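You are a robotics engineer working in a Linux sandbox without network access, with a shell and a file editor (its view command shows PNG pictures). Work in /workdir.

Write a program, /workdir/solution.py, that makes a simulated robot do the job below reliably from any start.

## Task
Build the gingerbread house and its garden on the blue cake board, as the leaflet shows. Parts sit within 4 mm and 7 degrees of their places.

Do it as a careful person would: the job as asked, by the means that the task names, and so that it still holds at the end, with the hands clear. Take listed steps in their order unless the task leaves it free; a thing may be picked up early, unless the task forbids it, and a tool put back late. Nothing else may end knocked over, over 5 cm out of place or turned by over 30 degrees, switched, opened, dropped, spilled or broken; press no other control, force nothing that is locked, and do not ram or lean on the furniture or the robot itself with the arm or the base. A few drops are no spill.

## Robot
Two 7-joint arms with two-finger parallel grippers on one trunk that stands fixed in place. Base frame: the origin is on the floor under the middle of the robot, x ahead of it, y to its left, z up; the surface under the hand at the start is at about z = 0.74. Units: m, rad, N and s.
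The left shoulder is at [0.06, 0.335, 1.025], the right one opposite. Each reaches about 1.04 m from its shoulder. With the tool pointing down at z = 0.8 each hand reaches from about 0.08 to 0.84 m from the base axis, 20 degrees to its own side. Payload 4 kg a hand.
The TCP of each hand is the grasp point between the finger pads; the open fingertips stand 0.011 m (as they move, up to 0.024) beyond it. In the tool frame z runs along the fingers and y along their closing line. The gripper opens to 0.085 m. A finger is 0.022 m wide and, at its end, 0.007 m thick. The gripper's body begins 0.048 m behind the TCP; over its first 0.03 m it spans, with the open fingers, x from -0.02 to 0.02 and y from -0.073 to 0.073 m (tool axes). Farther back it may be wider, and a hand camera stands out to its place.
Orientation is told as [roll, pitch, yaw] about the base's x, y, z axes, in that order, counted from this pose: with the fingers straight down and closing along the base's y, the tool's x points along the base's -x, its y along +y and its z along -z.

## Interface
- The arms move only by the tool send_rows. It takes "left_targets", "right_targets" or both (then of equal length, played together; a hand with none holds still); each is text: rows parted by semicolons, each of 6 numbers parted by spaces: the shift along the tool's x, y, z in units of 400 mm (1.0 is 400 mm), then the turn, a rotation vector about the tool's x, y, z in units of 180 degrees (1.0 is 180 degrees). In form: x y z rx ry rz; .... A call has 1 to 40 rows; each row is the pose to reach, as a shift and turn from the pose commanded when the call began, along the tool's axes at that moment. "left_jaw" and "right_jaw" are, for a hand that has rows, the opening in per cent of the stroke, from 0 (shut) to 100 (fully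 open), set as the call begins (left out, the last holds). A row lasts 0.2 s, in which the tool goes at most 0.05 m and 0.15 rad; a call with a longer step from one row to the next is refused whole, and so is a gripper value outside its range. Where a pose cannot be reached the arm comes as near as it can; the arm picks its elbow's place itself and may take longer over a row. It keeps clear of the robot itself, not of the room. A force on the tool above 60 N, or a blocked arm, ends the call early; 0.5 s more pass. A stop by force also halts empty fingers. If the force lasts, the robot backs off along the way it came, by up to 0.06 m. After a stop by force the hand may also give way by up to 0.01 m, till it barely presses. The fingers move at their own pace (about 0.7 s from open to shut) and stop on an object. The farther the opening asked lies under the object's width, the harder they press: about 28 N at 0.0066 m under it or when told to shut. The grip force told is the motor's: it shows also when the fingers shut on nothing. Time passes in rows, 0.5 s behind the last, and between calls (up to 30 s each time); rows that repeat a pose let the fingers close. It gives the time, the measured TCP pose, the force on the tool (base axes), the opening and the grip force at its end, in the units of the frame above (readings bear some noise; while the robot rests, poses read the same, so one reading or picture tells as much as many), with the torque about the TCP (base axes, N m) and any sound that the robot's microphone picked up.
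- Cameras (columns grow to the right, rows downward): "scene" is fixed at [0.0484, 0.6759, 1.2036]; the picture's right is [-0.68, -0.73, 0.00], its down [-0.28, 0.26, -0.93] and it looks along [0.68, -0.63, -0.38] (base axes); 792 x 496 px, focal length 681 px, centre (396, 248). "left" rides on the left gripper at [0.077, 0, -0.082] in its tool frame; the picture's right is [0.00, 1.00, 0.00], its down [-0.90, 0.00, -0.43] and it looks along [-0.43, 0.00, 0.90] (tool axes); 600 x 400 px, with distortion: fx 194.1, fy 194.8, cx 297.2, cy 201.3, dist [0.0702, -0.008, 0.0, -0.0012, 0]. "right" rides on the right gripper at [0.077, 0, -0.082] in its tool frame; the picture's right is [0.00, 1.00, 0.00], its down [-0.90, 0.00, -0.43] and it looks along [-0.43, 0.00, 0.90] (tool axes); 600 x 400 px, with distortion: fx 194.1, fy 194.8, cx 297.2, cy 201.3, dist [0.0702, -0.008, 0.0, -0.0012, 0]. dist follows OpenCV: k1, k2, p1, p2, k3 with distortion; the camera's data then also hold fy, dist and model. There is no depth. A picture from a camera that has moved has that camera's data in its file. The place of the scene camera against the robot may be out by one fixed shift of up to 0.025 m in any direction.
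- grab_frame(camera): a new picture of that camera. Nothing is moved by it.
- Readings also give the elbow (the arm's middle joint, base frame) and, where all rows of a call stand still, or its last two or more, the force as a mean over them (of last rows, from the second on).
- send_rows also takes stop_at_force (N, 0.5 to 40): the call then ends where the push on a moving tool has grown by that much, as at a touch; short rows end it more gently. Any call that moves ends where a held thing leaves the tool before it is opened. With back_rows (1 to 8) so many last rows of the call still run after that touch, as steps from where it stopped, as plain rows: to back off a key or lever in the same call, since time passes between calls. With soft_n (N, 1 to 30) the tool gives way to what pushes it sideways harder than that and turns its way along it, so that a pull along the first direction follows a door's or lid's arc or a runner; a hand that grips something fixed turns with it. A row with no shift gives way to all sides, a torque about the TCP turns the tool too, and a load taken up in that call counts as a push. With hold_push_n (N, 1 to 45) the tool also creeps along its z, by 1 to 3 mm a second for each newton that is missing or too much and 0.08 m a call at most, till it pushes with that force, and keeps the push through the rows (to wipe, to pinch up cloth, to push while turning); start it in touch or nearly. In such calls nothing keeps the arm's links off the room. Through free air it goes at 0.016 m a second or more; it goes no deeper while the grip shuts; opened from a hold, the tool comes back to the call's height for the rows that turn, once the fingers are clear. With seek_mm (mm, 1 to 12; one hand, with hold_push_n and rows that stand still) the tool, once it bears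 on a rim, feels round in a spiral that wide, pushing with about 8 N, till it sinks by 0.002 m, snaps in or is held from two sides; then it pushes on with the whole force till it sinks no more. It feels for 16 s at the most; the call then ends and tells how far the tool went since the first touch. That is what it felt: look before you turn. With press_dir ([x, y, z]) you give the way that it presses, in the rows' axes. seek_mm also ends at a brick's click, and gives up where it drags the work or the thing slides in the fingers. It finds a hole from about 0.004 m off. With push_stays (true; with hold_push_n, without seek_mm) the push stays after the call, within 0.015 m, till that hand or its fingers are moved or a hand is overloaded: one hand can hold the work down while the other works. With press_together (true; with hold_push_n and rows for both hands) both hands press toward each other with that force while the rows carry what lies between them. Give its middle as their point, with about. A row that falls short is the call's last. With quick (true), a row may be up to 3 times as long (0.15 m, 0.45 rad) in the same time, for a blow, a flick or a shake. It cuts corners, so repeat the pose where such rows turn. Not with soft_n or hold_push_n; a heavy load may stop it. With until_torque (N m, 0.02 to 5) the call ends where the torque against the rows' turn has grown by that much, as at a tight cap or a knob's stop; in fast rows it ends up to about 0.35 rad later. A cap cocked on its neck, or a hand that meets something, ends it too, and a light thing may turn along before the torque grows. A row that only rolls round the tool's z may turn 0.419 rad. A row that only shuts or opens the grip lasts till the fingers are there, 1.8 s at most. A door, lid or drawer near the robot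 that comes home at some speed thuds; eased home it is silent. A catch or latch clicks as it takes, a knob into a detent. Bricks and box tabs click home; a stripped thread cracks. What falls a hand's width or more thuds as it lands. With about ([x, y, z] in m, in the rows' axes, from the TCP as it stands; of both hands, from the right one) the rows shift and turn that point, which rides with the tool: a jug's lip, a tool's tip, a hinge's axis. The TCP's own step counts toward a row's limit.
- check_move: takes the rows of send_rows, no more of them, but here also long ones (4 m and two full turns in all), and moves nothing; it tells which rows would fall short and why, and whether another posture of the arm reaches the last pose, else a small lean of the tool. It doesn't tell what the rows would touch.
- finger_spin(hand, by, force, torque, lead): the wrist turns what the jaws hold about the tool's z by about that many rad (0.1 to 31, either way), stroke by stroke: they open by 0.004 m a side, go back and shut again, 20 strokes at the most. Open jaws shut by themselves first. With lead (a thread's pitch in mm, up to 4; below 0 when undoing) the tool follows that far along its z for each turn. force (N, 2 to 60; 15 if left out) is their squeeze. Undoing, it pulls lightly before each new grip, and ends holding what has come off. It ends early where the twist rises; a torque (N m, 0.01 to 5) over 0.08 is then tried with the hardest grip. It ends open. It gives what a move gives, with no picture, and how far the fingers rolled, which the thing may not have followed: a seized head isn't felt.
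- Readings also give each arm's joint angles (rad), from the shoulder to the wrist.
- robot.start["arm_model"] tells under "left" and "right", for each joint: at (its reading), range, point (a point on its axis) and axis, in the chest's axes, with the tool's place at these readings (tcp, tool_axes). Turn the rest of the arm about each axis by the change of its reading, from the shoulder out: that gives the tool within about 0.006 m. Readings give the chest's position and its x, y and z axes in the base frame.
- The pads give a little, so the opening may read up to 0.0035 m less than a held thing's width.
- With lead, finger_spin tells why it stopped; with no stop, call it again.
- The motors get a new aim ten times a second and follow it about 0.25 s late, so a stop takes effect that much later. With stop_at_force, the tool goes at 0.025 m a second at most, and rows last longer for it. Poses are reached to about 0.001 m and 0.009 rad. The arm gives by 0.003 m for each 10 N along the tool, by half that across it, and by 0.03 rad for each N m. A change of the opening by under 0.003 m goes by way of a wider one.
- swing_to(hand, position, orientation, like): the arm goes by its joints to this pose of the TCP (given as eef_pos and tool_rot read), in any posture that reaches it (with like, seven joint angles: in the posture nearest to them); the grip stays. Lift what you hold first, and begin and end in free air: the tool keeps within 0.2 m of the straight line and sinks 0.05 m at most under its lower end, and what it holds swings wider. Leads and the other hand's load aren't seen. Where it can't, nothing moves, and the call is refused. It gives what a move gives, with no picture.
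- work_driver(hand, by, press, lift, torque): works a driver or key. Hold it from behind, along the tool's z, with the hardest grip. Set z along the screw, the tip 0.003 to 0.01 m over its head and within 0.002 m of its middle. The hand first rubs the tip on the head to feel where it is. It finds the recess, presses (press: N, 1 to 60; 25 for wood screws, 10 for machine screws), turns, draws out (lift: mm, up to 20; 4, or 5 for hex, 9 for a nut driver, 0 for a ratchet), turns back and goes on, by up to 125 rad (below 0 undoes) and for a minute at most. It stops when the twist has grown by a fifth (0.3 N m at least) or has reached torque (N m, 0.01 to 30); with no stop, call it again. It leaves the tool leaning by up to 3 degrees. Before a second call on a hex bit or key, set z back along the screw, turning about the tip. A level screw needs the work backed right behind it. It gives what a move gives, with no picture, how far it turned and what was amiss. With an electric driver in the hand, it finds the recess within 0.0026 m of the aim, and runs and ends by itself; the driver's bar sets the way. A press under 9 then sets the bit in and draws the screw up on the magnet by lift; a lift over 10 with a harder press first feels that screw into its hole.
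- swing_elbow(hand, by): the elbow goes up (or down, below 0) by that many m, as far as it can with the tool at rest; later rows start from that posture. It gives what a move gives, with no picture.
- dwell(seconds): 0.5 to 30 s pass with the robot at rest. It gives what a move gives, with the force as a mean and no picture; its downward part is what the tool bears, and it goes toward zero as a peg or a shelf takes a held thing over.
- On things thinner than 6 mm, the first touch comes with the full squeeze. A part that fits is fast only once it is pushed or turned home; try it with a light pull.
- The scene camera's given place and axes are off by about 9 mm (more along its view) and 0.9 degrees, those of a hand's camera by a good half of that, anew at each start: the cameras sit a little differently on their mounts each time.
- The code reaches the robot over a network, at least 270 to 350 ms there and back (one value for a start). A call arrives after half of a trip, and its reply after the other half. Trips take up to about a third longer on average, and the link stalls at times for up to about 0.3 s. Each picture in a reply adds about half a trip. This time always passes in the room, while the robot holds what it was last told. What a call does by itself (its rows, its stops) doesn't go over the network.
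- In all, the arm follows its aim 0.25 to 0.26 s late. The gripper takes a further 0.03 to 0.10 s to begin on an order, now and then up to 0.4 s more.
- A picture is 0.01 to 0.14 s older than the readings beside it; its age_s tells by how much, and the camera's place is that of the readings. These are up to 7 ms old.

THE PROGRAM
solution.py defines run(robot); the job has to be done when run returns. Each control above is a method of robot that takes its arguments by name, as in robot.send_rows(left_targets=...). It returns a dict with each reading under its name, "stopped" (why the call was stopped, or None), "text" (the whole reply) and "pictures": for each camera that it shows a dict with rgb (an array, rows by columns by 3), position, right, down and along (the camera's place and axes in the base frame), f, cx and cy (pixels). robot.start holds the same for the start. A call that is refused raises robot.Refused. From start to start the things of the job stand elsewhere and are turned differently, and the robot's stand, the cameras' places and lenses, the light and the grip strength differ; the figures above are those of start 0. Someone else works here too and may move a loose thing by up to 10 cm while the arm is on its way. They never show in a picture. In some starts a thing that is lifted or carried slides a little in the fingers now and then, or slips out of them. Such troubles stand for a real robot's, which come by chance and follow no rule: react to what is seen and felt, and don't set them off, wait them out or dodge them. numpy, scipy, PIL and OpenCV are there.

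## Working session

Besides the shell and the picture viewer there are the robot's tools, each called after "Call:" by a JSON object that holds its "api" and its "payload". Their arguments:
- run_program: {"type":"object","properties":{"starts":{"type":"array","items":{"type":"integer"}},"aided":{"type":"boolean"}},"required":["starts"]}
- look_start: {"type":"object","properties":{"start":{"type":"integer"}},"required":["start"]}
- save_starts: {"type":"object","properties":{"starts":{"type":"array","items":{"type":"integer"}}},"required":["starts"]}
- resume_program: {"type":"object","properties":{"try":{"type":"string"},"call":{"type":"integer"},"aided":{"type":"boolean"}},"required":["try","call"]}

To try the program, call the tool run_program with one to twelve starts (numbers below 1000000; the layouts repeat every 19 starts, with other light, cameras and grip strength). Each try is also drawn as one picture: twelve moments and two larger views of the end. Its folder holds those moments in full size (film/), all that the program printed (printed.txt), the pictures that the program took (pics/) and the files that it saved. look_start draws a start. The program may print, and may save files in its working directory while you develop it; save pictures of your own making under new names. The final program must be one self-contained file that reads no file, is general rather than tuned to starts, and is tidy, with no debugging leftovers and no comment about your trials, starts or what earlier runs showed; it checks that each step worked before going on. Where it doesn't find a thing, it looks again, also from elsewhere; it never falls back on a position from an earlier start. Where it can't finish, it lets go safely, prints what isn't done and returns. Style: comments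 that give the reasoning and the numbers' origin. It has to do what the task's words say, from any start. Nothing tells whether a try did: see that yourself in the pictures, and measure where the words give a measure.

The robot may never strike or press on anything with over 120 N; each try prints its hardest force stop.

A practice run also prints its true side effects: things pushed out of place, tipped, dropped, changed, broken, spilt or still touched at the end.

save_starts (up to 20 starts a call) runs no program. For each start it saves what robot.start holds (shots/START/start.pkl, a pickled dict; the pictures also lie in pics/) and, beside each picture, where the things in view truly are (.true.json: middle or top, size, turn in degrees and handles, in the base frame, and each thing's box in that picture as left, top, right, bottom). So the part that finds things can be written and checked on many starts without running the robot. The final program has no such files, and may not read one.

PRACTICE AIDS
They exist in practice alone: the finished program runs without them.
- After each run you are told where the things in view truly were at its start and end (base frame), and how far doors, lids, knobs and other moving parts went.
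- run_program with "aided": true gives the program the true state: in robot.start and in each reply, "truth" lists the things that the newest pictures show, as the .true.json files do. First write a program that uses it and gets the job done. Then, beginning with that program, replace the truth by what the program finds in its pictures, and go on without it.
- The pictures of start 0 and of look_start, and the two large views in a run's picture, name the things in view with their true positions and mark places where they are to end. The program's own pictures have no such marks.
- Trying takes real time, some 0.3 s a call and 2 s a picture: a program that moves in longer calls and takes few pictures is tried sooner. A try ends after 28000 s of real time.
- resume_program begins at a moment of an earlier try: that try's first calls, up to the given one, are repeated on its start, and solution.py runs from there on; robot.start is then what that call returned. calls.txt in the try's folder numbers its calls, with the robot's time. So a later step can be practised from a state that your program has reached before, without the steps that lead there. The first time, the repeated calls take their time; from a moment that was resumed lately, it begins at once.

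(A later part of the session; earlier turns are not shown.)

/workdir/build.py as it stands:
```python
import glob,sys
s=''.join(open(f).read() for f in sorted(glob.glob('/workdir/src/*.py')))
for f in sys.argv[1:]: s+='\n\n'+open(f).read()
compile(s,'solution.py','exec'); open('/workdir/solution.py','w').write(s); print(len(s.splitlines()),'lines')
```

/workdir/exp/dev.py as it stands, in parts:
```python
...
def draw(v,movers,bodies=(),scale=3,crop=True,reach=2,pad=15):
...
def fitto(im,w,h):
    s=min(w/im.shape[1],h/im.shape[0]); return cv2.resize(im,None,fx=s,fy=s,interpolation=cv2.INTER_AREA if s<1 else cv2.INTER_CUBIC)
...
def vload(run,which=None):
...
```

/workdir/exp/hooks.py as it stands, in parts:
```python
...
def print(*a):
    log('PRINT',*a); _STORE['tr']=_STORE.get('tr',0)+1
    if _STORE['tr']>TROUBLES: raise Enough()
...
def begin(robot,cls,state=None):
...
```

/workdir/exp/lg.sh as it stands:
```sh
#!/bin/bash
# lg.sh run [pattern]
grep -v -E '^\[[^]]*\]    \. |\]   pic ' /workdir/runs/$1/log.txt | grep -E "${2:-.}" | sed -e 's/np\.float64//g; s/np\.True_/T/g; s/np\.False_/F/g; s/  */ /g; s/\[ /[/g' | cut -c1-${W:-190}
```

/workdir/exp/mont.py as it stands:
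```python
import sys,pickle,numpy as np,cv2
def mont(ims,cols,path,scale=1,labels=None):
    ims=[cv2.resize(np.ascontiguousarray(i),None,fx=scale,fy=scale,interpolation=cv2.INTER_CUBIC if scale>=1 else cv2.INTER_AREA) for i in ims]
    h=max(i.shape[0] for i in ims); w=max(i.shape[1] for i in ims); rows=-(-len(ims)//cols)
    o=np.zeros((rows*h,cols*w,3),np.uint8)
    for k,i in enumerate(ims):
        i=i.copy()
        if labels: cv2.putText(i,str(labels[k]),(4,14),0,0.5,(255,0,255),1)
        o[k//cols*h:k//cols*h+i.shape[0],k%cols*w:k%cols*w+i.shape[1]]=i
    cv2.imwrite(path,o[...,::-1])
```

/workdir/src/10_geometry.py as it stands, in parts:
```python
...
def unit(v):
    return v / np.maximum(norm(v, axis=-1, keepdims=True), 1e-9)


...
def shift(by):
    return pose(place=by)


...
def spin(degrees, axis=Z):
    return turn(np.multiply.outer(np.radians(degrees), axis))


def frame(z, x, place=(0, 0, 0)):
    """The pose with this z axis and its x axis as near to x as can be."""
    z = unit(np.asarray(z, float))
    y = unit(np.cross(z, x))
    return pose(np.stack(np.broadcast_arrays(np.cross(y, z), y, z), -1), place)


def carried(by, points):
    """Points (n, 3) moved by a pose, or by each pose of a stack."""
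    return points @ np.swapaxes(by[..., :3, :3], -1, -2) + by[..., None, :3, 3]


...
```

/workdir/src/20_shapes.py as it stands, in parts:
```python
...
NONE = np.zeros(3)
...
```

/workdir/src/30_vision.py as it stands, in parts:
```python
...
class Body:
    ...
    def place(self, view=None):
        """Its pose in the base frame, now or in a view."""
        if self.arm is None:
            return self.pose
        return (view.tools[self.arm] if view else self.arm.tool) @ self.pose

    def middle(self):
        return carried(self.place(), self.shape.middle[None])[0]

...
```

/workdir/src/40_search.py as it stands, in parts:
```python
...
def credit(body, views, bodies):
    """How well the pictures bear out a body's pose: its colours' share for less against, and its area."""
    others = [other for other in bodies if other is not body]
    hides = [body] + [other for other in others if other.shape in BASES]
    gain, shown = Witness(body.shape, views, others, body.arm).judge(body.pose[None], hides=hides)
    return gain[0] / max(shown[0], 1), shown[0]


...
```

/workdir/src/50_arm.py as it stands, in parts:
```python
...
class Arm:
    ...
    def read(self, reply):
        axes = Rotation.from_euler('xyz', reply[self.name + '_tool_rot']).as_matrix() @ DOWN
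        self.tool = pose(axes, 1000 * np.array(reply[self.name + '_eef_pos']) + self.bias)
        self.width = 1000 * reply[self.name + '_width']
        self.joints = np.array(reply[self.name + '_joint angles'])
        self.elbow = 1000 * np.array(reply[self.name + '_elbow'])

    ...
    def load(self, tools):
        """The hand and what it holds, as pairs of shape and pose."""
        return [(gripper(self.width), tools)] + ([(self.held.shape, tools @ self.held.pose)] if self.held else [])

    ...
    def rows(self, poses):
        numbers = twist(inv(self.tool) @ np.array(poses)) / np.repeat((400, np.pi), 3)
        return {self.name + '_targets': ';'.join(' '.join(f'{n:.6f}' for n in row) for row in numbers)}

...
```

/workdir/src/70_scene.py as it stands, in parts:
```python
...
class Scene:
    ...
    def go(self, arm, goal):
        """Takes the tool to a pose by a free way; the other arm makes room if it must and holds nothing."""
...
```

View /workdir/runs/011_start0/film.png

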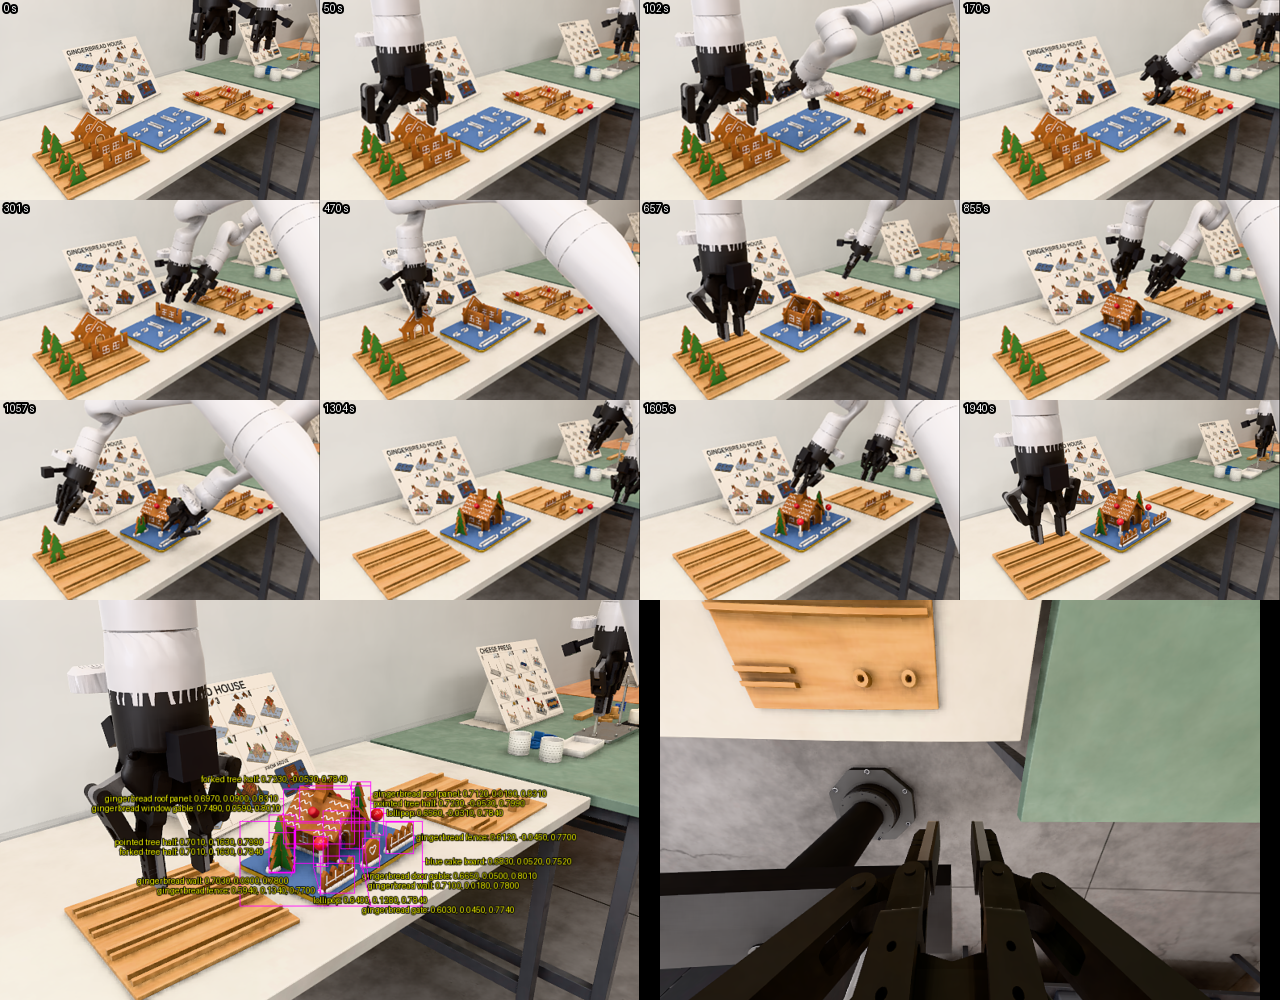

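```bash
cd /workdir && ls runs/011_start0 | grep -v -E '^v[0-9]|^state' ; head -c 600 runs/011_start0/printed.txt; echo; grep -A12 Traceback runs/011_start1/log.txt | tail -8;  exp/lg.sh 011_start0 | sed -n '/TAKE right roof/,/did not go home/p' | head -60
```

```text
calls.txt
end.pkl
film
film.png
lens.pkl
log.txt
pics
printed.txt
solution.py

    self.recover(trouble)
    ~~~~~~~~~~~~^^^^^^^^^
  File "solution.py", line 1907, in recover
    self.recount(self.board.middle() if trouble.point is None else trouble.point)
    ~~~~~~~~~~~~^^^^^^^^^^^^^^^^^^^^^^^^^^^^^^^^^^^^^^^^^^^^^^^^^^^^^^^^^^^^^^^^^
  File "solution.py", line 2013, in g
    r=f(*a,**k)
  File "solution.py", line 1564, in recount
[316 r944 c146 s518] TAKE right roof panel w15.8 at [0. 31. -0.] z [-0. -1. 0.] y [1. 0. 0.] lean 10 wider ((0.0),) [711. -384. 769.]
[325 r964 c148 s539] measure roof panel True [55] moved [-0.1 0.5 -0. 0.3 -0.1 -0. ] blur 0.80 fit 284 0.84 credit 0.86 9773 (0.2s)
[333 r974 c148 s551] take got 16.5 (1.9s)
[334 r977 c148 s553] PUT right roof panel [30.3 25. 72.7]
[350 r1009 c149 s576] measure roof panel True [56, 57] moved [-0.5 -0.5 -0.2 -0. 0.2 0.1] blur 0.51 fit 472 0.80 credit 0.79 14457 (0.8s)
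[350 r1010 c150 s576] audit [56, 57] [('pointed tree half', -0.0, 181)]
[350 r1011 c151 s576] follow cake board True [56, 57] moved [0.3 0.9 0.6 -0. 0. 0.1] [416. 0.78 472. 0.81] (0.3s)
[361 r1035 c151 s591] follow cake board True [58, 59] moved [-0.2 -0.1 -0.1 0. -0. 0. ] [454. 0.79] (0.2s)
[361 r1036 c152 s591] measure roof panel True [58, 59] moved [0.2 -0.2 0.2 0.2 0.1 0.1] blur 0.54 fit 458 0.87 credit 0.82 7456 (0.7s)
[361 r1036 c152 s591] RELEASE roof panel 0.22 [0.6 0.4 -0.5 0.2 0. 0.1]
[365 r1046 c152 s597] follow cake board True [60, 61] moved [0.2 -0.1 -0.2 -0. 0. -0.1] [522. 0.8] (0.2s)
[365 r1047 c153 s597] audit [60, 61] [('forked tree half', 0.09, 133), ('pointed tree half', 0.01, 159)]
[365 r1048 c154 s597] measure roof panel True [60, 61] moved [-0. -0.3 -0.2 0. 0.1 -0.1] blur 0.54 fit 559 0.94 credit 0.81 6725 (0.5s)
[365 r1048 c154 s597] put SITS roof panel 0.24 [0.6 0.1 -0.7 0.2 0.1 0. ] (6.1s)
[365 r1049 c155 s597] choose roof panel 5.0 right (1.0s)
[365 r1049 c155 s597] TAKE right roof panel w16.0 at [10. 31. 6.] z [-0.61 -0.71 -0.35] y [0.5 0. -0.9] lean 46 wider ((0.0),) [780. -236. 770.]
[373 r1063 c157 s610] measure roof panel True [63] moved [-0.5 1.2 -5.1 0.4 -0. 0.5] blur 0.91 fit 294 0.45 credit 0.70 9195 (0.6s)
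[373 r1063 c157 s610] PRINT Trouble: the roof panel is not where the hand was to take it.
[373 r1063 c157 s610] RECOUNT [785. -236. 771.]
[397 r1096 c158 s647] follow cake board True [66, 65] moved [1. 0.1 0.2 -0. 0. 0. ] [407. 0.61] (0.2s)
[397 r1096 c158 s647] follow tray True [64, 65, 66] moved [0.1 1.4 0. -0.1 0. -0. ] [204. 0.92] (0.2s)
[397 r1097 c159 s647] measure wall True [66, 65] moved [-1.1 1.3 -0.2 0. 0.1 -1.8] blur 2.37 fit 117 0.48 credit 0.81 332 (0.8s)
[397 r1098 c160 s647] measure fence True [64, 65, 66] moved [-0.4 -2.4 1. -1.3 -0.1 0.2] blur 1.10 fit 163 0.84 credit 0.72 1292 (0.5s)
[397 r1098 c160 s647] measure fence True [64, 66] moved [0.9 -3.6 1.3 -3.2 0.4 -0.2] blur 1.80 fit 168 0.78 credit 0.82 909 (0.3s)
[397 r1098 c161 s647] measure roof panel True [66, 65] moved [0.2 0.4 -0.3 1.2 -0.7 0.4] blur 0.91 fit 389 0.74 credit 0.89 1158 (0.3s)
[397 r1100 c162 s647] measure roof panel True [64, 66, 65] moved [0.6 -0.6 0.1 0.1 -0.1 0.7] blur 0.60 fit 997 0.60 credit 0.70 13918 (1.3s)
[397 r1100 c162 s647] measure lollipop True [64] moved [0.1 -0.6 -0.2 -0.2 0.1 0. ] blur 2.18 fit 116 0.61 credit 0.88 172 (0.4s)
[397 r1100 c162 s647] recount done (5.2s)
[397 r1101 c163 s647] choose roof panel 5.5 right (0.8s)
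[397 r1101 c163 s647] TAKE right roof panel w16.0 at [10. 31. 6.] z [-0.61 -0.71 -0.35] y [0.5 0. -0.9] lean 45 wider ((0.0),) [786. -237. 770.]
[406 r1119 c165 s665] measure roof panel True [68] moved [-0.4 0.8 0.4 -0. -0. 0. ] blur 0.91 fit 291 0.66 credit 0.69 8824 (0.3s)
[414 r1131 c165 s678] take got 15.8 (2.0s)
[415 r1133 c165 s680] PUT right roof panel [-30.3 25. 72.7]
[430 r1170 c167 s703] measure roof panel True [69, 70] moved [1.5 -0.2 -5.4 -0.3 -1.1 0.5] blur 0.86 fit 356 0.49 credit 0.48 5687 (1.5s)
[430 r1171 c168 s703] route left NONE [681.3 239.2 853.5] z[0.4 -0.61 -0.68] x[0.82 -0.1 0.57] (0.5s)
[443 r1225 c170 s725] measure roof panel True [69, 70, 71] moved [0.1 -0.1 -0.3 0. 0.1 -0.7] blur 0.56 fit 514 0.68 credit 0.48 5691 (0.9s)
[443 r1227 c172 s725] follow cake board True [69, 70, 71] moved [-1.5 -0.1 -0.5 -0. 0. -0. ] [898. 0.89 515. 0.68] (0.6s)
[454 r1266 c172 s742] follow cake board True [72, 73] moved [0.3 -0.3 -0.1 0. 0. -0. ] [517. 0.86] (0.3s)
[454 r1268 c174 s742] measure roof panel False [72, 73] moved [0. 0. 0. 0. -0. 0.] blur 4.93 fit 283 0.71 credit -0.00 2275 (1.6s)
[455 r1279 c174 s748] PRINT Trouble: the roof panel did not go home.
```

```bash
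cd /workdir && export OMP_NUM_THREADS=1 OPENBLAS_NUM_THREADS=1 && cat > exp/show.py <<'E'
"""show.py run shape n... : draws the shape's bodies as the program had them just after each picture (snapshot of the next picture if +)"""
exec(open('exp/dev.py').read())
run,name=sys.argv[1:3]; ns=sys.argv[3:]
A,V=vload(run,[int(n.rstrip('+'))+k for n in ns for k in (0,1)]); ims=[]
for n in ns:
    v=V[int(n.rstrip('+'))]; B=V[v.n+1].bodies if n[-1]=='+' else v.bodies
    bs=[b for b in B if b.shape.name.startswith(name)]
    b=min(bs,key=lambda b:(b.arm is None,norm(carried(b.place(v),b.shape.middle[None])[0]-v.tools[v.arm][:3,3])))
    if os.environ.get('AT'): b=min(bs,key=lambda b:norm(carried(b.place(v),b.shape.middle[None])[0]-eval(os.environ['AT'])))
    m=carried(b.place(v),b.shape.middle[None])[0]
    t=min([t for t in v.truth or [] if name in t['name']],key=lambda t:norm(np.array(t['centre'])*1000-m),default=None)
    print(n,v.arm.name,'held' if b.arm else '',m.round(1),'truth',t and (t['centre'],t['yaw'],t.get('tilt')),'credit %.2f %d'%credit(b,[v],B))
    ims.append(fitto(draw(v,[b],B,3,pad=int(os.environ.get('PAD',20))),400,330))
mont(ims,3,'tmp/o.png',labels=ns)
E
python exp/show.py 011_start0 roof 63 63+ 68 70+ 71+ 69+ 72 73
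```

```text
63 right  [ 779.8 -235.8  769.6] truth ([0.779, -0.235, 0.77], 77.0, 0) credit 0.85 8785
63+ right  [ 784.9 -236.4  770.8] truth ([0.779, -0.235, 0.77], 77.0, 0) credit 0.74 8993
68 right  [ 786.1 -237.   770. ] truth ([0.779, -0.235, 0.77], 77.0, 0) credit 0.71 8854
70+ left held [707.5  92.6 865.7] truth ([0.701, 0.091, 0.866], 94.0, 45) credit 0.66 1248
71+ left held [708.   92.4 866.1] truth ([0.701, 0.091, 0.866], 94.0, 45) credit 0.85 51
69+ right held [701.8  93.1 864.8] truth ([0.701, 0.091, 0.866], 94.0, 45) credit 0.62 3746
72 left held [703.3  90.4 831.3] truth ([0.696, 0.089, 0.831], 96.0, 45) credit 0.00 0
73 right held [703.1  90.3 831.4] truth ([0.696, 0.089, 0.831], 96.0, 45) credit 0.24 2107
```

View /workdir/tmp/o.png

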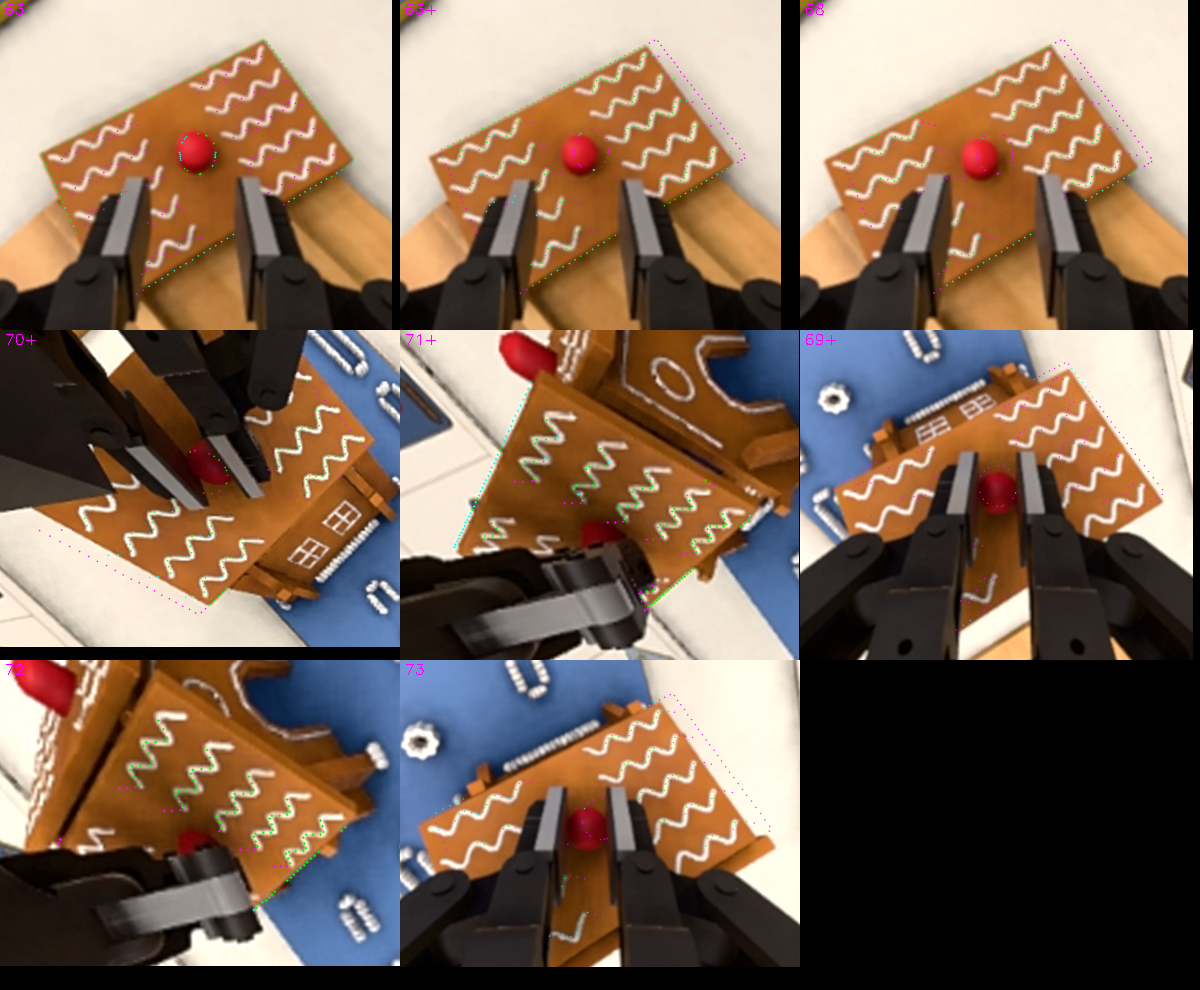

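```bash
cd /workdir && export OMP_NUM_THREADS=1 OPENBLAS_NUM_THREADS=1 && exp/lg.sh 011_start0 | awk -F'[][ ]' '$2>=715 && $2<=760' | grep -v audit; grep -E '^\[7(2[6-9]|3[0-7]) ' runs/011_start0/log.txt | grep send_rows | sed -e 's/  */ /g; s/q \[[^]]*\]//' | cut -c1-220
```

```text
[722 r1980 c233 s1175] measure pointed tree half True [118, 119] moved [0.6 0.5 1.3 -0.4 -0.4 0.4] blur 0.67 fit 281 0.69 credit 0.77 4041 (0.7s)
[726 r1990 c234 s1182] measure pointed tree half True [118, 119, 120] moved [0.1 0. 0. 0. 0.1 -0.1] blur 0.54 fit 443 0.73 credit 0.81 6474 (0.8s)
[726 r1992 c236 s1182] follow cake board True [118, 119, 120] moved [-1.4 0.3 0.7 0.1 -0. 0. ] [955. 0.86 438. 0.74] (0.4s)
[736 r2019 c237 s1199] follow cake board True [121, 122] moved [-0. 0.1 -0.1 0. 0. 0. ] [506. 0.78] (0.3s)
[736 r2020 c238 s1199] measure pointed tree half True [121, 122] moved [0.2 -0.6 0. 0.1 -0.2 -0.6] blur 0.91 fit 281 0.62 credit 0.82 2938 (1.5s)
[737 r2030 c238 s1206] PRINT Trouble: the pointed tree half did not go home.
[738 r2032 c238 s1207] PUT left pointed tree half [-108. 30. 0.]
[744 r2045 c240 s1214] measure pointed tree half True [123, 124] moved [0.1 0.1 0.9 -0.3 -0.1 0.8] blur 0.72 fit 291 0.66 credit 0.80 3193 (1.4s)
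[747 r2054 c241 s1220] measure pointed tree half True [123, 124, 125] moved [-0.1 0.2 -0.1 0.1 0.1 -0.1] blur 0.55 fit 447 0.71 credit 0.82 5868 (0.7s)
[747 r2056 c243 s1220] follow cake board True [123, 124, 125] moved [0.4 -0.2 -0.2 0.1 0. -0. ] [808. 0.86 446. 0.71] (0.5s)
[758 r2087 c244 s1240] follow cake board True [126, 127] moved [-0.3 0.2 -0. 0. 0. -0.1] [482. 0.83] (0.3s)
[758 r2089 c245 s1240] measure pointed tree half True [126, 127] moved [-0.4 -0.3 0.3 -0.2 0.1 -0.5] blur 1.01 fit 199 0.49 credit 0.77 1468 (1.4s)
[758 r2089 c245 s1240] RELEASE pointed tree half 0.21 [0.2 0.2 0.8 -0.2 -0. -0.7]
[727 r1996 c236 s1186] . send_rows left 1 [700.1 169.4 928.9]  F [-0.3, 0.7, -0.1] w 0.0261 
[728 r1997 c236 s1188] . send_rows left 1 [700.4 168.3 927.7]  F [-0.1, 0.1, 0.2] w 0.0261 
[729 r1999 c236 s1189] . send_rows left 1 [699.9 169. 928.6]  F [0.3, -1.1, -0.8] w 0.0261 
[730 r2002 c236 s1192] . send_rows left 8 {'stop_at_force': 7.0} [699.7 169.3 898.2]  F [-1.0, 0.5, -0.3] w 0.0261 
[731 r2003 c236 s1193] . send_rows left 1 [701.3 167.8 900.3]  F [0.1, -0.1, -0.7] w 0.0261 
[732 r2005 c236 s1194] . send_rows left 1 [699.5 169.3 901.1]  F [-0.7, -1.2, 0.6] w 0.0261 
[733 r2006 c236 s1195] . send_rows left 1 [701. 168. 898.6]  F [0.2, 0.0, -1.1] w 0.0261 
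[734 r2013 c236 s1199] . send_rows left 25 {'stop_at_force': 7.0} [702.5 167.2 868.8]  F [-0.4, 0.1, 1.3] w 0.0261 row 16 (left hand): the force on the tool changed by as much as was asked; the commanded pose now lies on
[737 r2030 c238 s1206] . send_rows left 16 [699. 167.3 928.3]  F [0.3, 0.1, -0.7] w 0.0261 
```

```bash
cd /workdir && export OMP_NUM_THREADS=1 OPENBLAS_NUM_THREADS=1 && exp/lg.sh 011_start0 | awk -F'[][ ]' '$2>=790 && $2<=950' | grep -v -E 'audit|follow' | grep -E 'lolli|PRINT'; grep -E '^\[8(2[6-9]|3[0-4]|8[0-6]) ' runs/011_start0/log.txt | grep send_rows | sed -e 's/  */ /g; s/q \[[^]]*\]//' | cut -c1-220
```

```text
[794 r2206 c274 s1321] PUT left lollipop [80. -35. 0.]
[818 r2251 c276 s1356] measure lollipop True [134, 135] moved [2.1 0.7 1.1 0.6 -2.8 -0.4] blur 0.72 fit 177 0.71 credit 0.91 1102 (0.7s)
[823 r2261 c277 s1362] measure lollipop True [134, 135, 136] moved [-0.2 0.1 0.2 0.1 0.2 -0.9] blur 0.62 fit 240 0.65 credit 0.90 1113 (0.5s)
[833 r2287 c279 s1377] measure lollipop True [137, 138] moved [0.7 1. -0.3 0.7 -0.8 0.1] blur 0.98 fit 127 0.75 credit 1.00 1207 (0.5s)
[834 r2292 c279 s1381] PRINT Trouble: the lollipop did not go home.
[835 r2294 c279 s1382] PUT left lollipop [80. -35. 0.]
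[841 r2306 c280 s1388] measure lollipop True [139, 140] moved [-0.4 -0.2 -1. -0.2 0.8 -0. ] blur 0.81 fit 168 0.67 credit 0.98 1045 (0.6s)
[848 r2320 c281 s1398] measure lollipop True [139, 140, 141] moved [0.5 -0.2 0.9 -0.1 -1.2 -0.5] blur 0.56 fit 252 0.71 credit 0.80 1630 (0.5s)
[859 r2344 c283 s1413] measure lollipop True [142, 143] moved [0.2 0.2 -0.1 0.2 -0.4 -0.1] blur 2.58 fit 132 0.82 credit 0.95 1615 (0.5s)
[859 r2344 c283 s1413] RELEASE lollipop 0.33 [1.3 -0.3 0.1 0.1 -0. -0.2]
[863 r2356 c284 s1419] measure lollipop True [144, 145] moved [-1.2 -0.4 0.1 -0.4 0.3 0. ] blur 1.04 fit 171 0.86 credit 0.98 1358 (0.2s)
[863 r2356 c284 s1419] put SITS lollipop 0.17 [0.1 -0.7 0.2 -0.3 0.3 -0.2] (5.5s)
[863 r2364 c292 s1419] choose lollipop 8.6 right (7.3s)
[863 r2364 c292 s1419] TAKE right lollipop w24.0 at [-19. 0. 62.] z [0.89 -0. -0.46] y [0.4 -0.3 0.8] lean 24 wider ((0.0),) [492. -394. 749.]
[881 r2397 c293 s1454] measure lollipop True [147] moved [-0.1 -0. -0. -0. 0.1 -0.1] blur 1.23 fit 117 0.66 credit 0.90 638 (0.1s)
[886 r2405 c293 s1464] PRINT Trouble: the hand met something on its way to the lollipop.
[909 r2449 c296 s1496] measure lollipop True [148, 150, 149] moved [0.2 0.1 0.2 0.1 0. 0.1] blur 0.79 fit 362 0.81 credit 0.92 654 (0.3s)
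[909 r2457 c304 s1496] choose lollipop 8.3 right (7.1s)
[909 r2457 c304 s1496] TAKE right lollipop w23.9 at [-21. -0. 58.] z [0.97 0.02 -0.26] y [0. -1. 0.1] lean 16 wider ((0.0),) [492. -394. 749.]
[917 r2474 c306 s1516] measure lollipop True [152] moved [-1.1 0.2 0.3 0.1 0.9 -0. ] blur 1.24 fit 117 0.68 credit 0.93 617 (0.2s)
[926 r2487 c306 s1531] PUT right lollipop [-80. -35. 0.]
[940 r2512 c308 s1552] measure lollipop True [153, 154] moved [-1.5 -0.4 0.2 -0.2 0.6 0.5] blur 0.69 fit 201 0.65 credit 1.17 540 (1.4s)
[947 r2527 c309 s1564] measure lollipop True [153, 154, 155] moved [2.5 -0.3 0.2 -0.1 -3. 0.2] blur 0.53 fit 295 0.64 credit 1.02 797 (0.7s)
[826 r2269 c278 s1369] . send_rows left 1 [639.6 -41.7 850.8]  F [0.2, -0.7, -0.1] w 0.0238 
[827 r2272 c278 s1371] . send_rows left 7 {'stop_at_force': 7.0} [641.4 -43. 828.2]  F [0.3, 0.5, 0.6] w 0.0238 
[828 r2274 c278 s1372] . send_rows left 1 [639.5 -41.4 827.6]  F [-0.9, 0.2, 0.0] w 0.0238 
[829 r2275 c278 s1373] . send_rows left 1 [640.3 -42. 825.3]  F [0.2, -0.3, 0.1] w 0.0238 
[830 r2278 c278 s1374] . send_rows left 1 [640.6 -41.8 827. ]  F [-0.7, 0.2, 0.3] w 0.0238 
[831 r2281 c278 s1377] . send_rows left 6 {'stop_at_force': 7.0} [639.6 -43.3 821.1]  F [-1.2, -0.7, -0.4] w 0.0238 row 6 (left hand): the force on the tool changed by as much as was asked; the commanded pose now lies on
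[834 r2292 c279 s1381] . send_rows left 8 [639. -41.3 850.9]  F [0.2, -0.1, 0.5] w 0.0238 
[880 r2395 c293 s1454] . send_rows right 2 [ 493.9 -349.7 810.4]  F [-0.3, 0.7, 0.9] w 0.0361 
[882 r2398 c293 s1456] . send_rows right 1 [ 493.8 -349.1 810.8]  F [1.0, 0.5, 0.3] w 0.0361 
[883 r2399 c293 s1458] . send_rows right 1 [ 496.2 -347.8 812.8]  F [-0.2, 0.1, -0.3] w 0.0361 
[884 r2400 c293 s1459] . send_rows right 1 [ 495.2 -348.6 812.9]  F [-0.1, 0.7, 0.1] w 0.0361 
[885 r2403 c293 s1462] . send_rows right 10 {'stop_at_force': 7.0} [ 500.8 -364.5 774.3]  F [-0.6, -0.2, 1.7] w 0.0361 ow 10 (right hand): the force on the tool changed by as much as was asked; the commanded pose now lie
[886 r2405 c293 s1464] . send_rows right 6 [ 493.5 -349.6 811.5]  F [0.0, 0.6, 0.5] w 0.0361 
```

```bash
cd /workdir && sed -n '726,735p' runs/011_start0/calls.txt | cut -c1-420; wc runs/011_start0/calls.txt; ls runs/011_start0/pics | head -5; grep -h "changed by as much" runs/0*/printed.txt | head -2
```

```text
726 1182.3 s grab_frame
727 1186.5 s send_rows
728 1187.6 s send_rows
729 1188.8 s send_rows
730 1191.5 s send_rows
731 1192.6 s send_rows
732 1193.7 s send_rows
733 1194.8 s send_rows
734 1199.2 s send_rows
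735 1199.5 s grab_frame
 1171  4684 26850 runs/011_start0/calls.txt
000_left.json
000_left.png
000_right.json
000_right.png
000_scene.json
go left [0.543 0.272 0.832] err [-0.2  0.3  2.9] 0.002 stop stopped in row 5 (left hand): the force on the tool changed by as much as was asked; the commanded pose now lies on the row's line, as far along as the tool got pics [] t 119.3 real 3.2 q [0.194, 0.653, 0.12, 1.67, -0.099, 0.822, 1.768] F [0.1, 1.5, 0.4] w 0.0065
stopped in row 5 (left hand): the force on the tool changed by as much as was asked; the commanded pose now lies on the row's line, as far along as the tool got
```

```bash
cd /workdir && cat > exp/m1.py <<'E'
def run(robot,state=None):
    j=begin(robot,Job); r=robot; a=j.arms[0]; out=[]
    rng=np.random.default_rng(1)
    for T in (frame(-Z,X,(560,150,930)), shift((700,160,930))@spin(-30,Y)@spin(70)@frame(-Z,X)):
        j.go(a,T)
        def mv(rows,tag,**k):
            rep=r.send_rows(left_targets=';'.join(' '.join('%.6f'%x for x in list(np.array(d)/400)+[0,0,0]) for d in rows),**k); a.read(rep)
            out.append((tag,np.array(rows[-1],float),len(rows),a.tool.copy(),a.joints.copy()))
        mv([NONE],'start')
        for size in (0,.3,.7,1.5,3):
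            for k in range(10): mv([unit(rng.normal(size=3))*size],'s%.1f'%size)
        for size in (.7,1.5):
            for k in range(8): mv([unit(rng.normal(size=3))*size]*5,'hold%.1f'%size)
        down=a.tool[:3,:3].T@(-Z)
        for k in range(3):
            for n in range(5): mv([down*2.5*(i+1) for i in range(3)],'down',stop_at_force=7)
            mv([-down*7.5*(i+1) for i in range(5)],'up')
        for k in range(2):
            for n in range(6): mv([down*1.*(i+1) for i in range(4)],'slow',stop_at_force=7)
            mv([-down*6*(i+1) for i in range(4)],'up')
    pickle.dump(out,open('m1.pkl','wb'))
E
python build.py exp/hooks.py exp/m1.py
```

```text
2070 lines
```

Call:
{"api": "run_program", "payload": {"starts": [0], "aided": true}}

```text
start 0: the program ran to its end; ended at 299 s after 208 calls; force stops 0; side effects: none; picture: runs/012_start0/film.png
truly, at the start (base frame, m): blue cake board middle [0.683, 0.052, 0.752], turned -84.0 degrees; gingerbread door gable middle [0.728, 0.308, 0.797], turned -93.0 degrees; gingerbread window gable middle [0.792, 0.305, 0.797], turned -93.0 degrees; gingerbread wall middle [0.598, 0.313, 0.776], turned -93.0 degrees; forked tree half middle [0.604, 0.448, 0.78], turned -93.0 degrees; pointed tree half middle [0.734, 0.443, 0.795], turned -93.0 degrees; gingerbread fence middle [0.623, -0.264, 0.766], turned -89.0 degrees; gingerbread roof panel middle [0.779, -0.235, 0.77], turned 77.0 degrees; lollipop middle [0.527, -0.306, 0.752], turned -101.0 degrees; gingerbread wall middle [0.663, 0.311, 0.776], turned -93.0 degrees; forked tree half middle [0.669, 0.445, 0.78], turned -93.0 degrees; pointed tree half middle [0.798, 0.44, 0.795], turned -93.0 degrees; gingerbread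 fence middle [0.625, -0.388, 0.766], turned -89.0 degrees; gingerbread roof panel middle [0.711, -0.384, 0.769], turned 19.0 degrees; lollipop middle [0.493, -0.393, 0.748], turned 145.0 degrees; gingerbread gate middle [0.552, -0.239, 0.77], turned -89.0 degrees
truly, at the end (base frame, m): blue cake board middle [0.683, 0.052, 0.752], turned -84.0 degrees; gingerbread door gable middle [0.728, 0.308, 0.797], turned -93.0 degrees; gingerbread window gable middle [0.792, 0.305, 0.797], turned -93.0 degrees; gingerbread wall middle [0.598, 0.313, 0.776], turned -93.0 degrees; forked tree half middle [0.604, 0.448, 0.78], turned -93.0 degrees; pointed tree half middle [0.734, 0.443, 0.795], turned -93.0 degrees; gingerbread fence middle [0.623, -0.264, 0.766], turned -89.0 degrees; gingerbread roof panel middle [0.779, -0.235, 0.77], turned 77.0 degrees; lollipop middle [0.527, -0.306, 0.752], turned -101.0 degrees; gingerbread wall middle [0.663, 0.311, 0.776], turned -93.0 degrees; forked tree half middle [0.669, 0.445, 0.78], turned -93.0 degrees; pointed tree half middle [0.798, 0.44, 0.795], turned -93.0 degrees; gingerbread fence middle [0.625, -0.388, 0.766], turned -89.0 degrees; gingerbread roof panel middle [0.711, -0.384, 0.769], turned 19.0 degrees; lollipop middle [0.493, -0.393, 0.748], turned 145.0 degrees; gingerbread gate middle [0.552, -0.239, 0.77], turned -89.0 degrees
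```

```bash
cd /workdir && python - <<'E'
import pickle,numpy as np
from scipy.spatial.transform import Rotation as R
np.set_printoptions(suppress=True,precision=1,linewidth=200)
o=pickle.load(open('runs/012_start0/m1.pkl','rb'))
line=[];last=None
for tag,d,n,T,q in o:
    if tag=='start': c=T[:3,3].copy(); R0=T[:3,:3].copy(); print('\n=== start',c)
    c=c+R0@d
    rot=R.from_matrix(T[:3,:3]@R0.T).as_rotvec()*1000
    if tag!=last: print('\n'+tag,end=': '); last=tag
    print(' '.join('%.1f'%x for x in T[:3,3]-c)+'|'+'%.0f'%np.linalg.norm(rot),end=' ; ')
E
```

```text
=== start [560.6 149.9 931.5]

start: 0.0 0.0 0.0|0 ; 
s0.0: 0.0 0.0 -0.1|2 ; 0.0 0.1 -0.1|0 ; 0.0 0.1 -0.1|0 ; 0.0 0.1 -0.1|0 ; 0.0 0.1 -0.1|2 ; 0.0 0.1 -0.1|2 ; 0.0 0.1 -0.1|0 ; 0.0 0.1 -0.1|2 ; 0.0 0.1 -0.1|0 ; 0.0 0.1 -0.1|0 ; 
s0.3: 0.6 1.3 -0.2|2 ; 0.1 1.0 -1.3|2 ; -0.7 1.7 -1.1|0 ; -0.8 1.3 -1.4|2 ; -0.7 1.0 -1.3|2 ; -0.5 1.0 -0.5|0 ; -0.8 1.6 -1.7|2 ; -1.5 0.5 -1.8|2 ; -0.4 1.4 -1.5|2 ; -0.7 1.1 -0.5|0 ; 
s0.7: -0.8 1.3 -1.3|2 ; -1.0 0.5 -1.8|2 ; -1.0 0.9 -2.3|0 ; -0.3 0.8 -1.0|0 ; -1.1 0.2 -1.2|2 ; -1.2 0.2 -0.8|0 ; -0.8 -0.1 -1.2|2 ; -0.3 0.0 -1.8|2 ; 0.1 1.4 -2.0|2 ; 0.9 0.8 -1.5|2 ; 
s1.5: 0.4 0.2 -1.0|2 ; 1.4 0.4 -1.8|2 ; 1.0 0.1 -0.9|0 ; -0.1 0.1 -1.8|2 ; 0.9 0.1 -1.3|2 ; 0.6 0.8 -1.0|2 ; 0.6 0.6 -2.0|2 ; 0.2 0.4 -1.3|0 ; 0.2 0.6 -1.4|2 ; 0.3 0.0 -1.3|2 ; 
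s3.0: 0.4 -0.0 -1.3|2 ; 0.3 0.3 -0.9|0 ; 0.7 1.4 -1.4|0 ; 0.4 0.5 -0.7|0 ; 0.2 1.1 -1.1|0 ; 0.7 0.3 -1.0|0 ; 0.2 0.1 -0.9|3 ; -0.0 0.3 -0.7|3 ; 1.1 0.1 -0.6|2 ; 1.1 0.8 -0.2|0 ; 
hold0.7: 0.7 0.4 -0.9|2 ; 0.3 1.0 -0.1|0 ; 0.1 0.2 -0.6|0 ; -0.2 0.9 -0.0|0 ; -1.0 1.1 -0.5|0 ; -0.3 1.2 -0.6|2 ; -0.3 0.1 -0.7|0 ; -0.1 1.0 -1.1|2 ; 
hold1.5: 0.6 0.7 -1.5|0 ; -0.5 0.9 -1.4|0 ; -0.4 0.7 -1.3|2 ; -0.4 0.1 -1.6|0 ; -0.5 -0.5 -1.2|0 ; -0.3 -0.4 -0.9|2 ; 0.9 -0.3 -1.0|2 ; 1.4 -0.3 -0.8|0 ; 
down: 0.3 0.7 -1.2|2 ; 0.5 0.4 -1.4|2 ; 0.9 1.1 -1.6|2 ; 0.6 0.2 -1.9|2 ; -0.4 1.0 -1.4|2 ; 
up: -1.0 -1.2 -2.0|0 ; 
down: -0.2 -0.4 -0.9|2 ; 0.3 -0.2 -2.2|2 ; -0.1 -0.2 -2.1|2 ; -0.4 1.9 -1.4|2 ; 0.2 1.4 -0.7|0 ; 
up: -0.7 1.1 -1.5|0 ; 
down: 0.1 0.4 -1.2|3 ; 0.1 0.7 -0.9|2 ; 0.3 1.8 -1.9|2 ; -0.9 0.9 -1.8|2 ; -0.2 0.3 -0.6|2 ; 
up: -0.4 0.8 0.1|2 ; 
slow: -1.4 0.5 -1.5|2 ; -1.2 0.4 -0.9|2 ; -0.1 0.2 -0.3|2 ; -0.4 0.8 -1.4|2 ; -1.3 -0.2 -1.1|2 ; -0.2 1.0 -0.6|2 ; 
up: -0.8 2.1 -0.9|0 ; 
slow: -0.3 0.2 -1.7|2 ; 0.3 1.6 -0.9|2 ; 0.3 1.7 -0.4|2 ; -0.8 1.2 -0.9|0 ; -1.0 -0.4 -2.3|2 ; -0.5 0.1 -1.4|2 ; 
up: -2.3 0.4 -2.5|0 ; 
=== start [699.9 159.2 931.6]

start: 0.0 0.0 0.0|0 ; 
s0.0: -0.1 0.0 -0.1|0 ; -0.1 0.1 -0.1|0 ; -0.1 0.1 -0.1|0 ; -0.1 0.0 -0.1|0 ; -0.1 0.1 -0.1|0 ; -0.1 0.0 -0.1|0 ; 0.0 0.1 -0.1|0 ; -0.1 0.0 -0.1|0 ; -0.1 0.1 -0.1|0 ; -0.1 0.0 -0.1|0 ; 
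s0.3: 0.1 0.3 0.1|0 ; 0.1 0.2 0.1|0 ; -0.1 1.6 -0.3|0 ; -0.0 1.3 -0.4|0 ; 0.0 1.1 -0.2|0 ; -0.8 0.5 -1.4|0 ; -0.7 0.8 -1.5|0 ; -0.5 0.6 -1.4|0 ; -1.1 1.3 0.3|0 ; -1.0 1.5 -1.3|0 ; 
s0.7: -0.5 0.9 -0.3|0 ; -0.8 1.1 -0.5|0 ; -1.6 1.0 -0.2|0 ; -0.9 0.2 -0.5|1 ; -0.7 0.5 -0.1|1 ; -0.6 1.1 -0.6|0 ; -0.5 1.0 0.3|1 ; -0.9 0.8 -0.3|0 ; -0.8 1.0 -0.9|0 ; -0.7 0.7 -0.5|1 ; 
s1.5: 0.0 0.1 0.2|0 ; -1.0 0.6 -0.8|0 ; -1.0 0.4 -0.5|1 ; -0.4 0.7 -0.7|1 ; 0.4 0.9 0.1|1 ; 0.7 0.6 -0.1|1 ; 0.2 0.9 -0.3|1 ; 0.4 0.5 1.0|1 ; 0.1 0.4 0.3|1 ; -0.8 0.3 0.2|1 ; 
s3.0: 0.2 0.1 0.6|1 ; 0.5 1.1 0.3|1 ; 0.4 -0.1 -0.2|1 ; -0.3 0.7 0.6|1 ; -1.1 0.7 0.4|1 ; -0.6 0.9 0.4|1 ; -0.6 0.7 -0.4|1 ; -0.5 0.6 -0.6|1 ; -0.6 1.2 -0.0|1 ; -0.2 -0.3 0.0|1 ; 
hold0.7: 0.9 0.5 -0.4|1 ; 0.1 0.5 -0.3|1 ; -0.1 -0.1 0.0|1 ; 0.8 -0.1 -0.3|1 ; 0.5 -0.1 0.1|1 ; 0.9 0.4 -0.5|1 ; 0.5 0.6 0.1|1 ; 0.2 0.7 -0.5|1 ; 
hold1.5: -0.5 0.3 -0.8|1 ; -0.8 0.4 0.1|1 ; -0.7 1.2 -0.2|1 ; -1.0 0.5 0.3|1 ; -1.4 0.5 -0.4|1 ; 0.2 0.4 -0.4|1 ; -0.3 0.7 -0.2|1 ; -0.9 0.6 -0.4|1 ; 
down: -0.5 0.8 0.1|1 ; 0.0 0.6 0.5|1 ; -0.7 1.3 -1.2|1 ; 0.0 0.9 -0.6|1 ; 0.2 0.8 -0.1|1 ; 
up: -0.4 0.1 0.4|1 ; 
down: 0.6 -0.2 -1.1|2 ; 0.6 0.6 -0.2|1 ; -0.1 0.8 -0.4|1 ; -1.0 0.0 0.2|2 ; -0.2 0.6 0.4|2 ; 
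up: -1.9 -0.2 0.0|2 ; 
down: -0.9 0.6 0.0|2 ; 0.1 1.3 -1.1|2 ; 0.9 0.0 0.3|2 ; 0.7 -0.1 0.3|2 ; -0.5 0.8 -0.5|2 ; 
up: 0.4 -0.4 0.5|2 ; 
slow: 0.4 0.0 0.9|2 ; 0.8 -0.1 -0.9|2 ; 0.5 0.4 0.2|2 ; -0.1 -0.1 0.4|2 ; -0.1 0.3 -0.4|2 ; 0.8 0.7 -0.3|2 ; 
up: -0.1 1.1 -0.7|2 ; 
slow: -0.7 0.1 -0.2|2 ; -0.6 0.6 -0.6|2 ; -0.7 0.0 -0.1|2 ; -0.5 0.2 -1.1|2 ; -0.4 0.2 -1.0|2 ; -0.2 0.0 -0.5|2 ; 
up: 0.3 0.9 0.2|2 ; 
```

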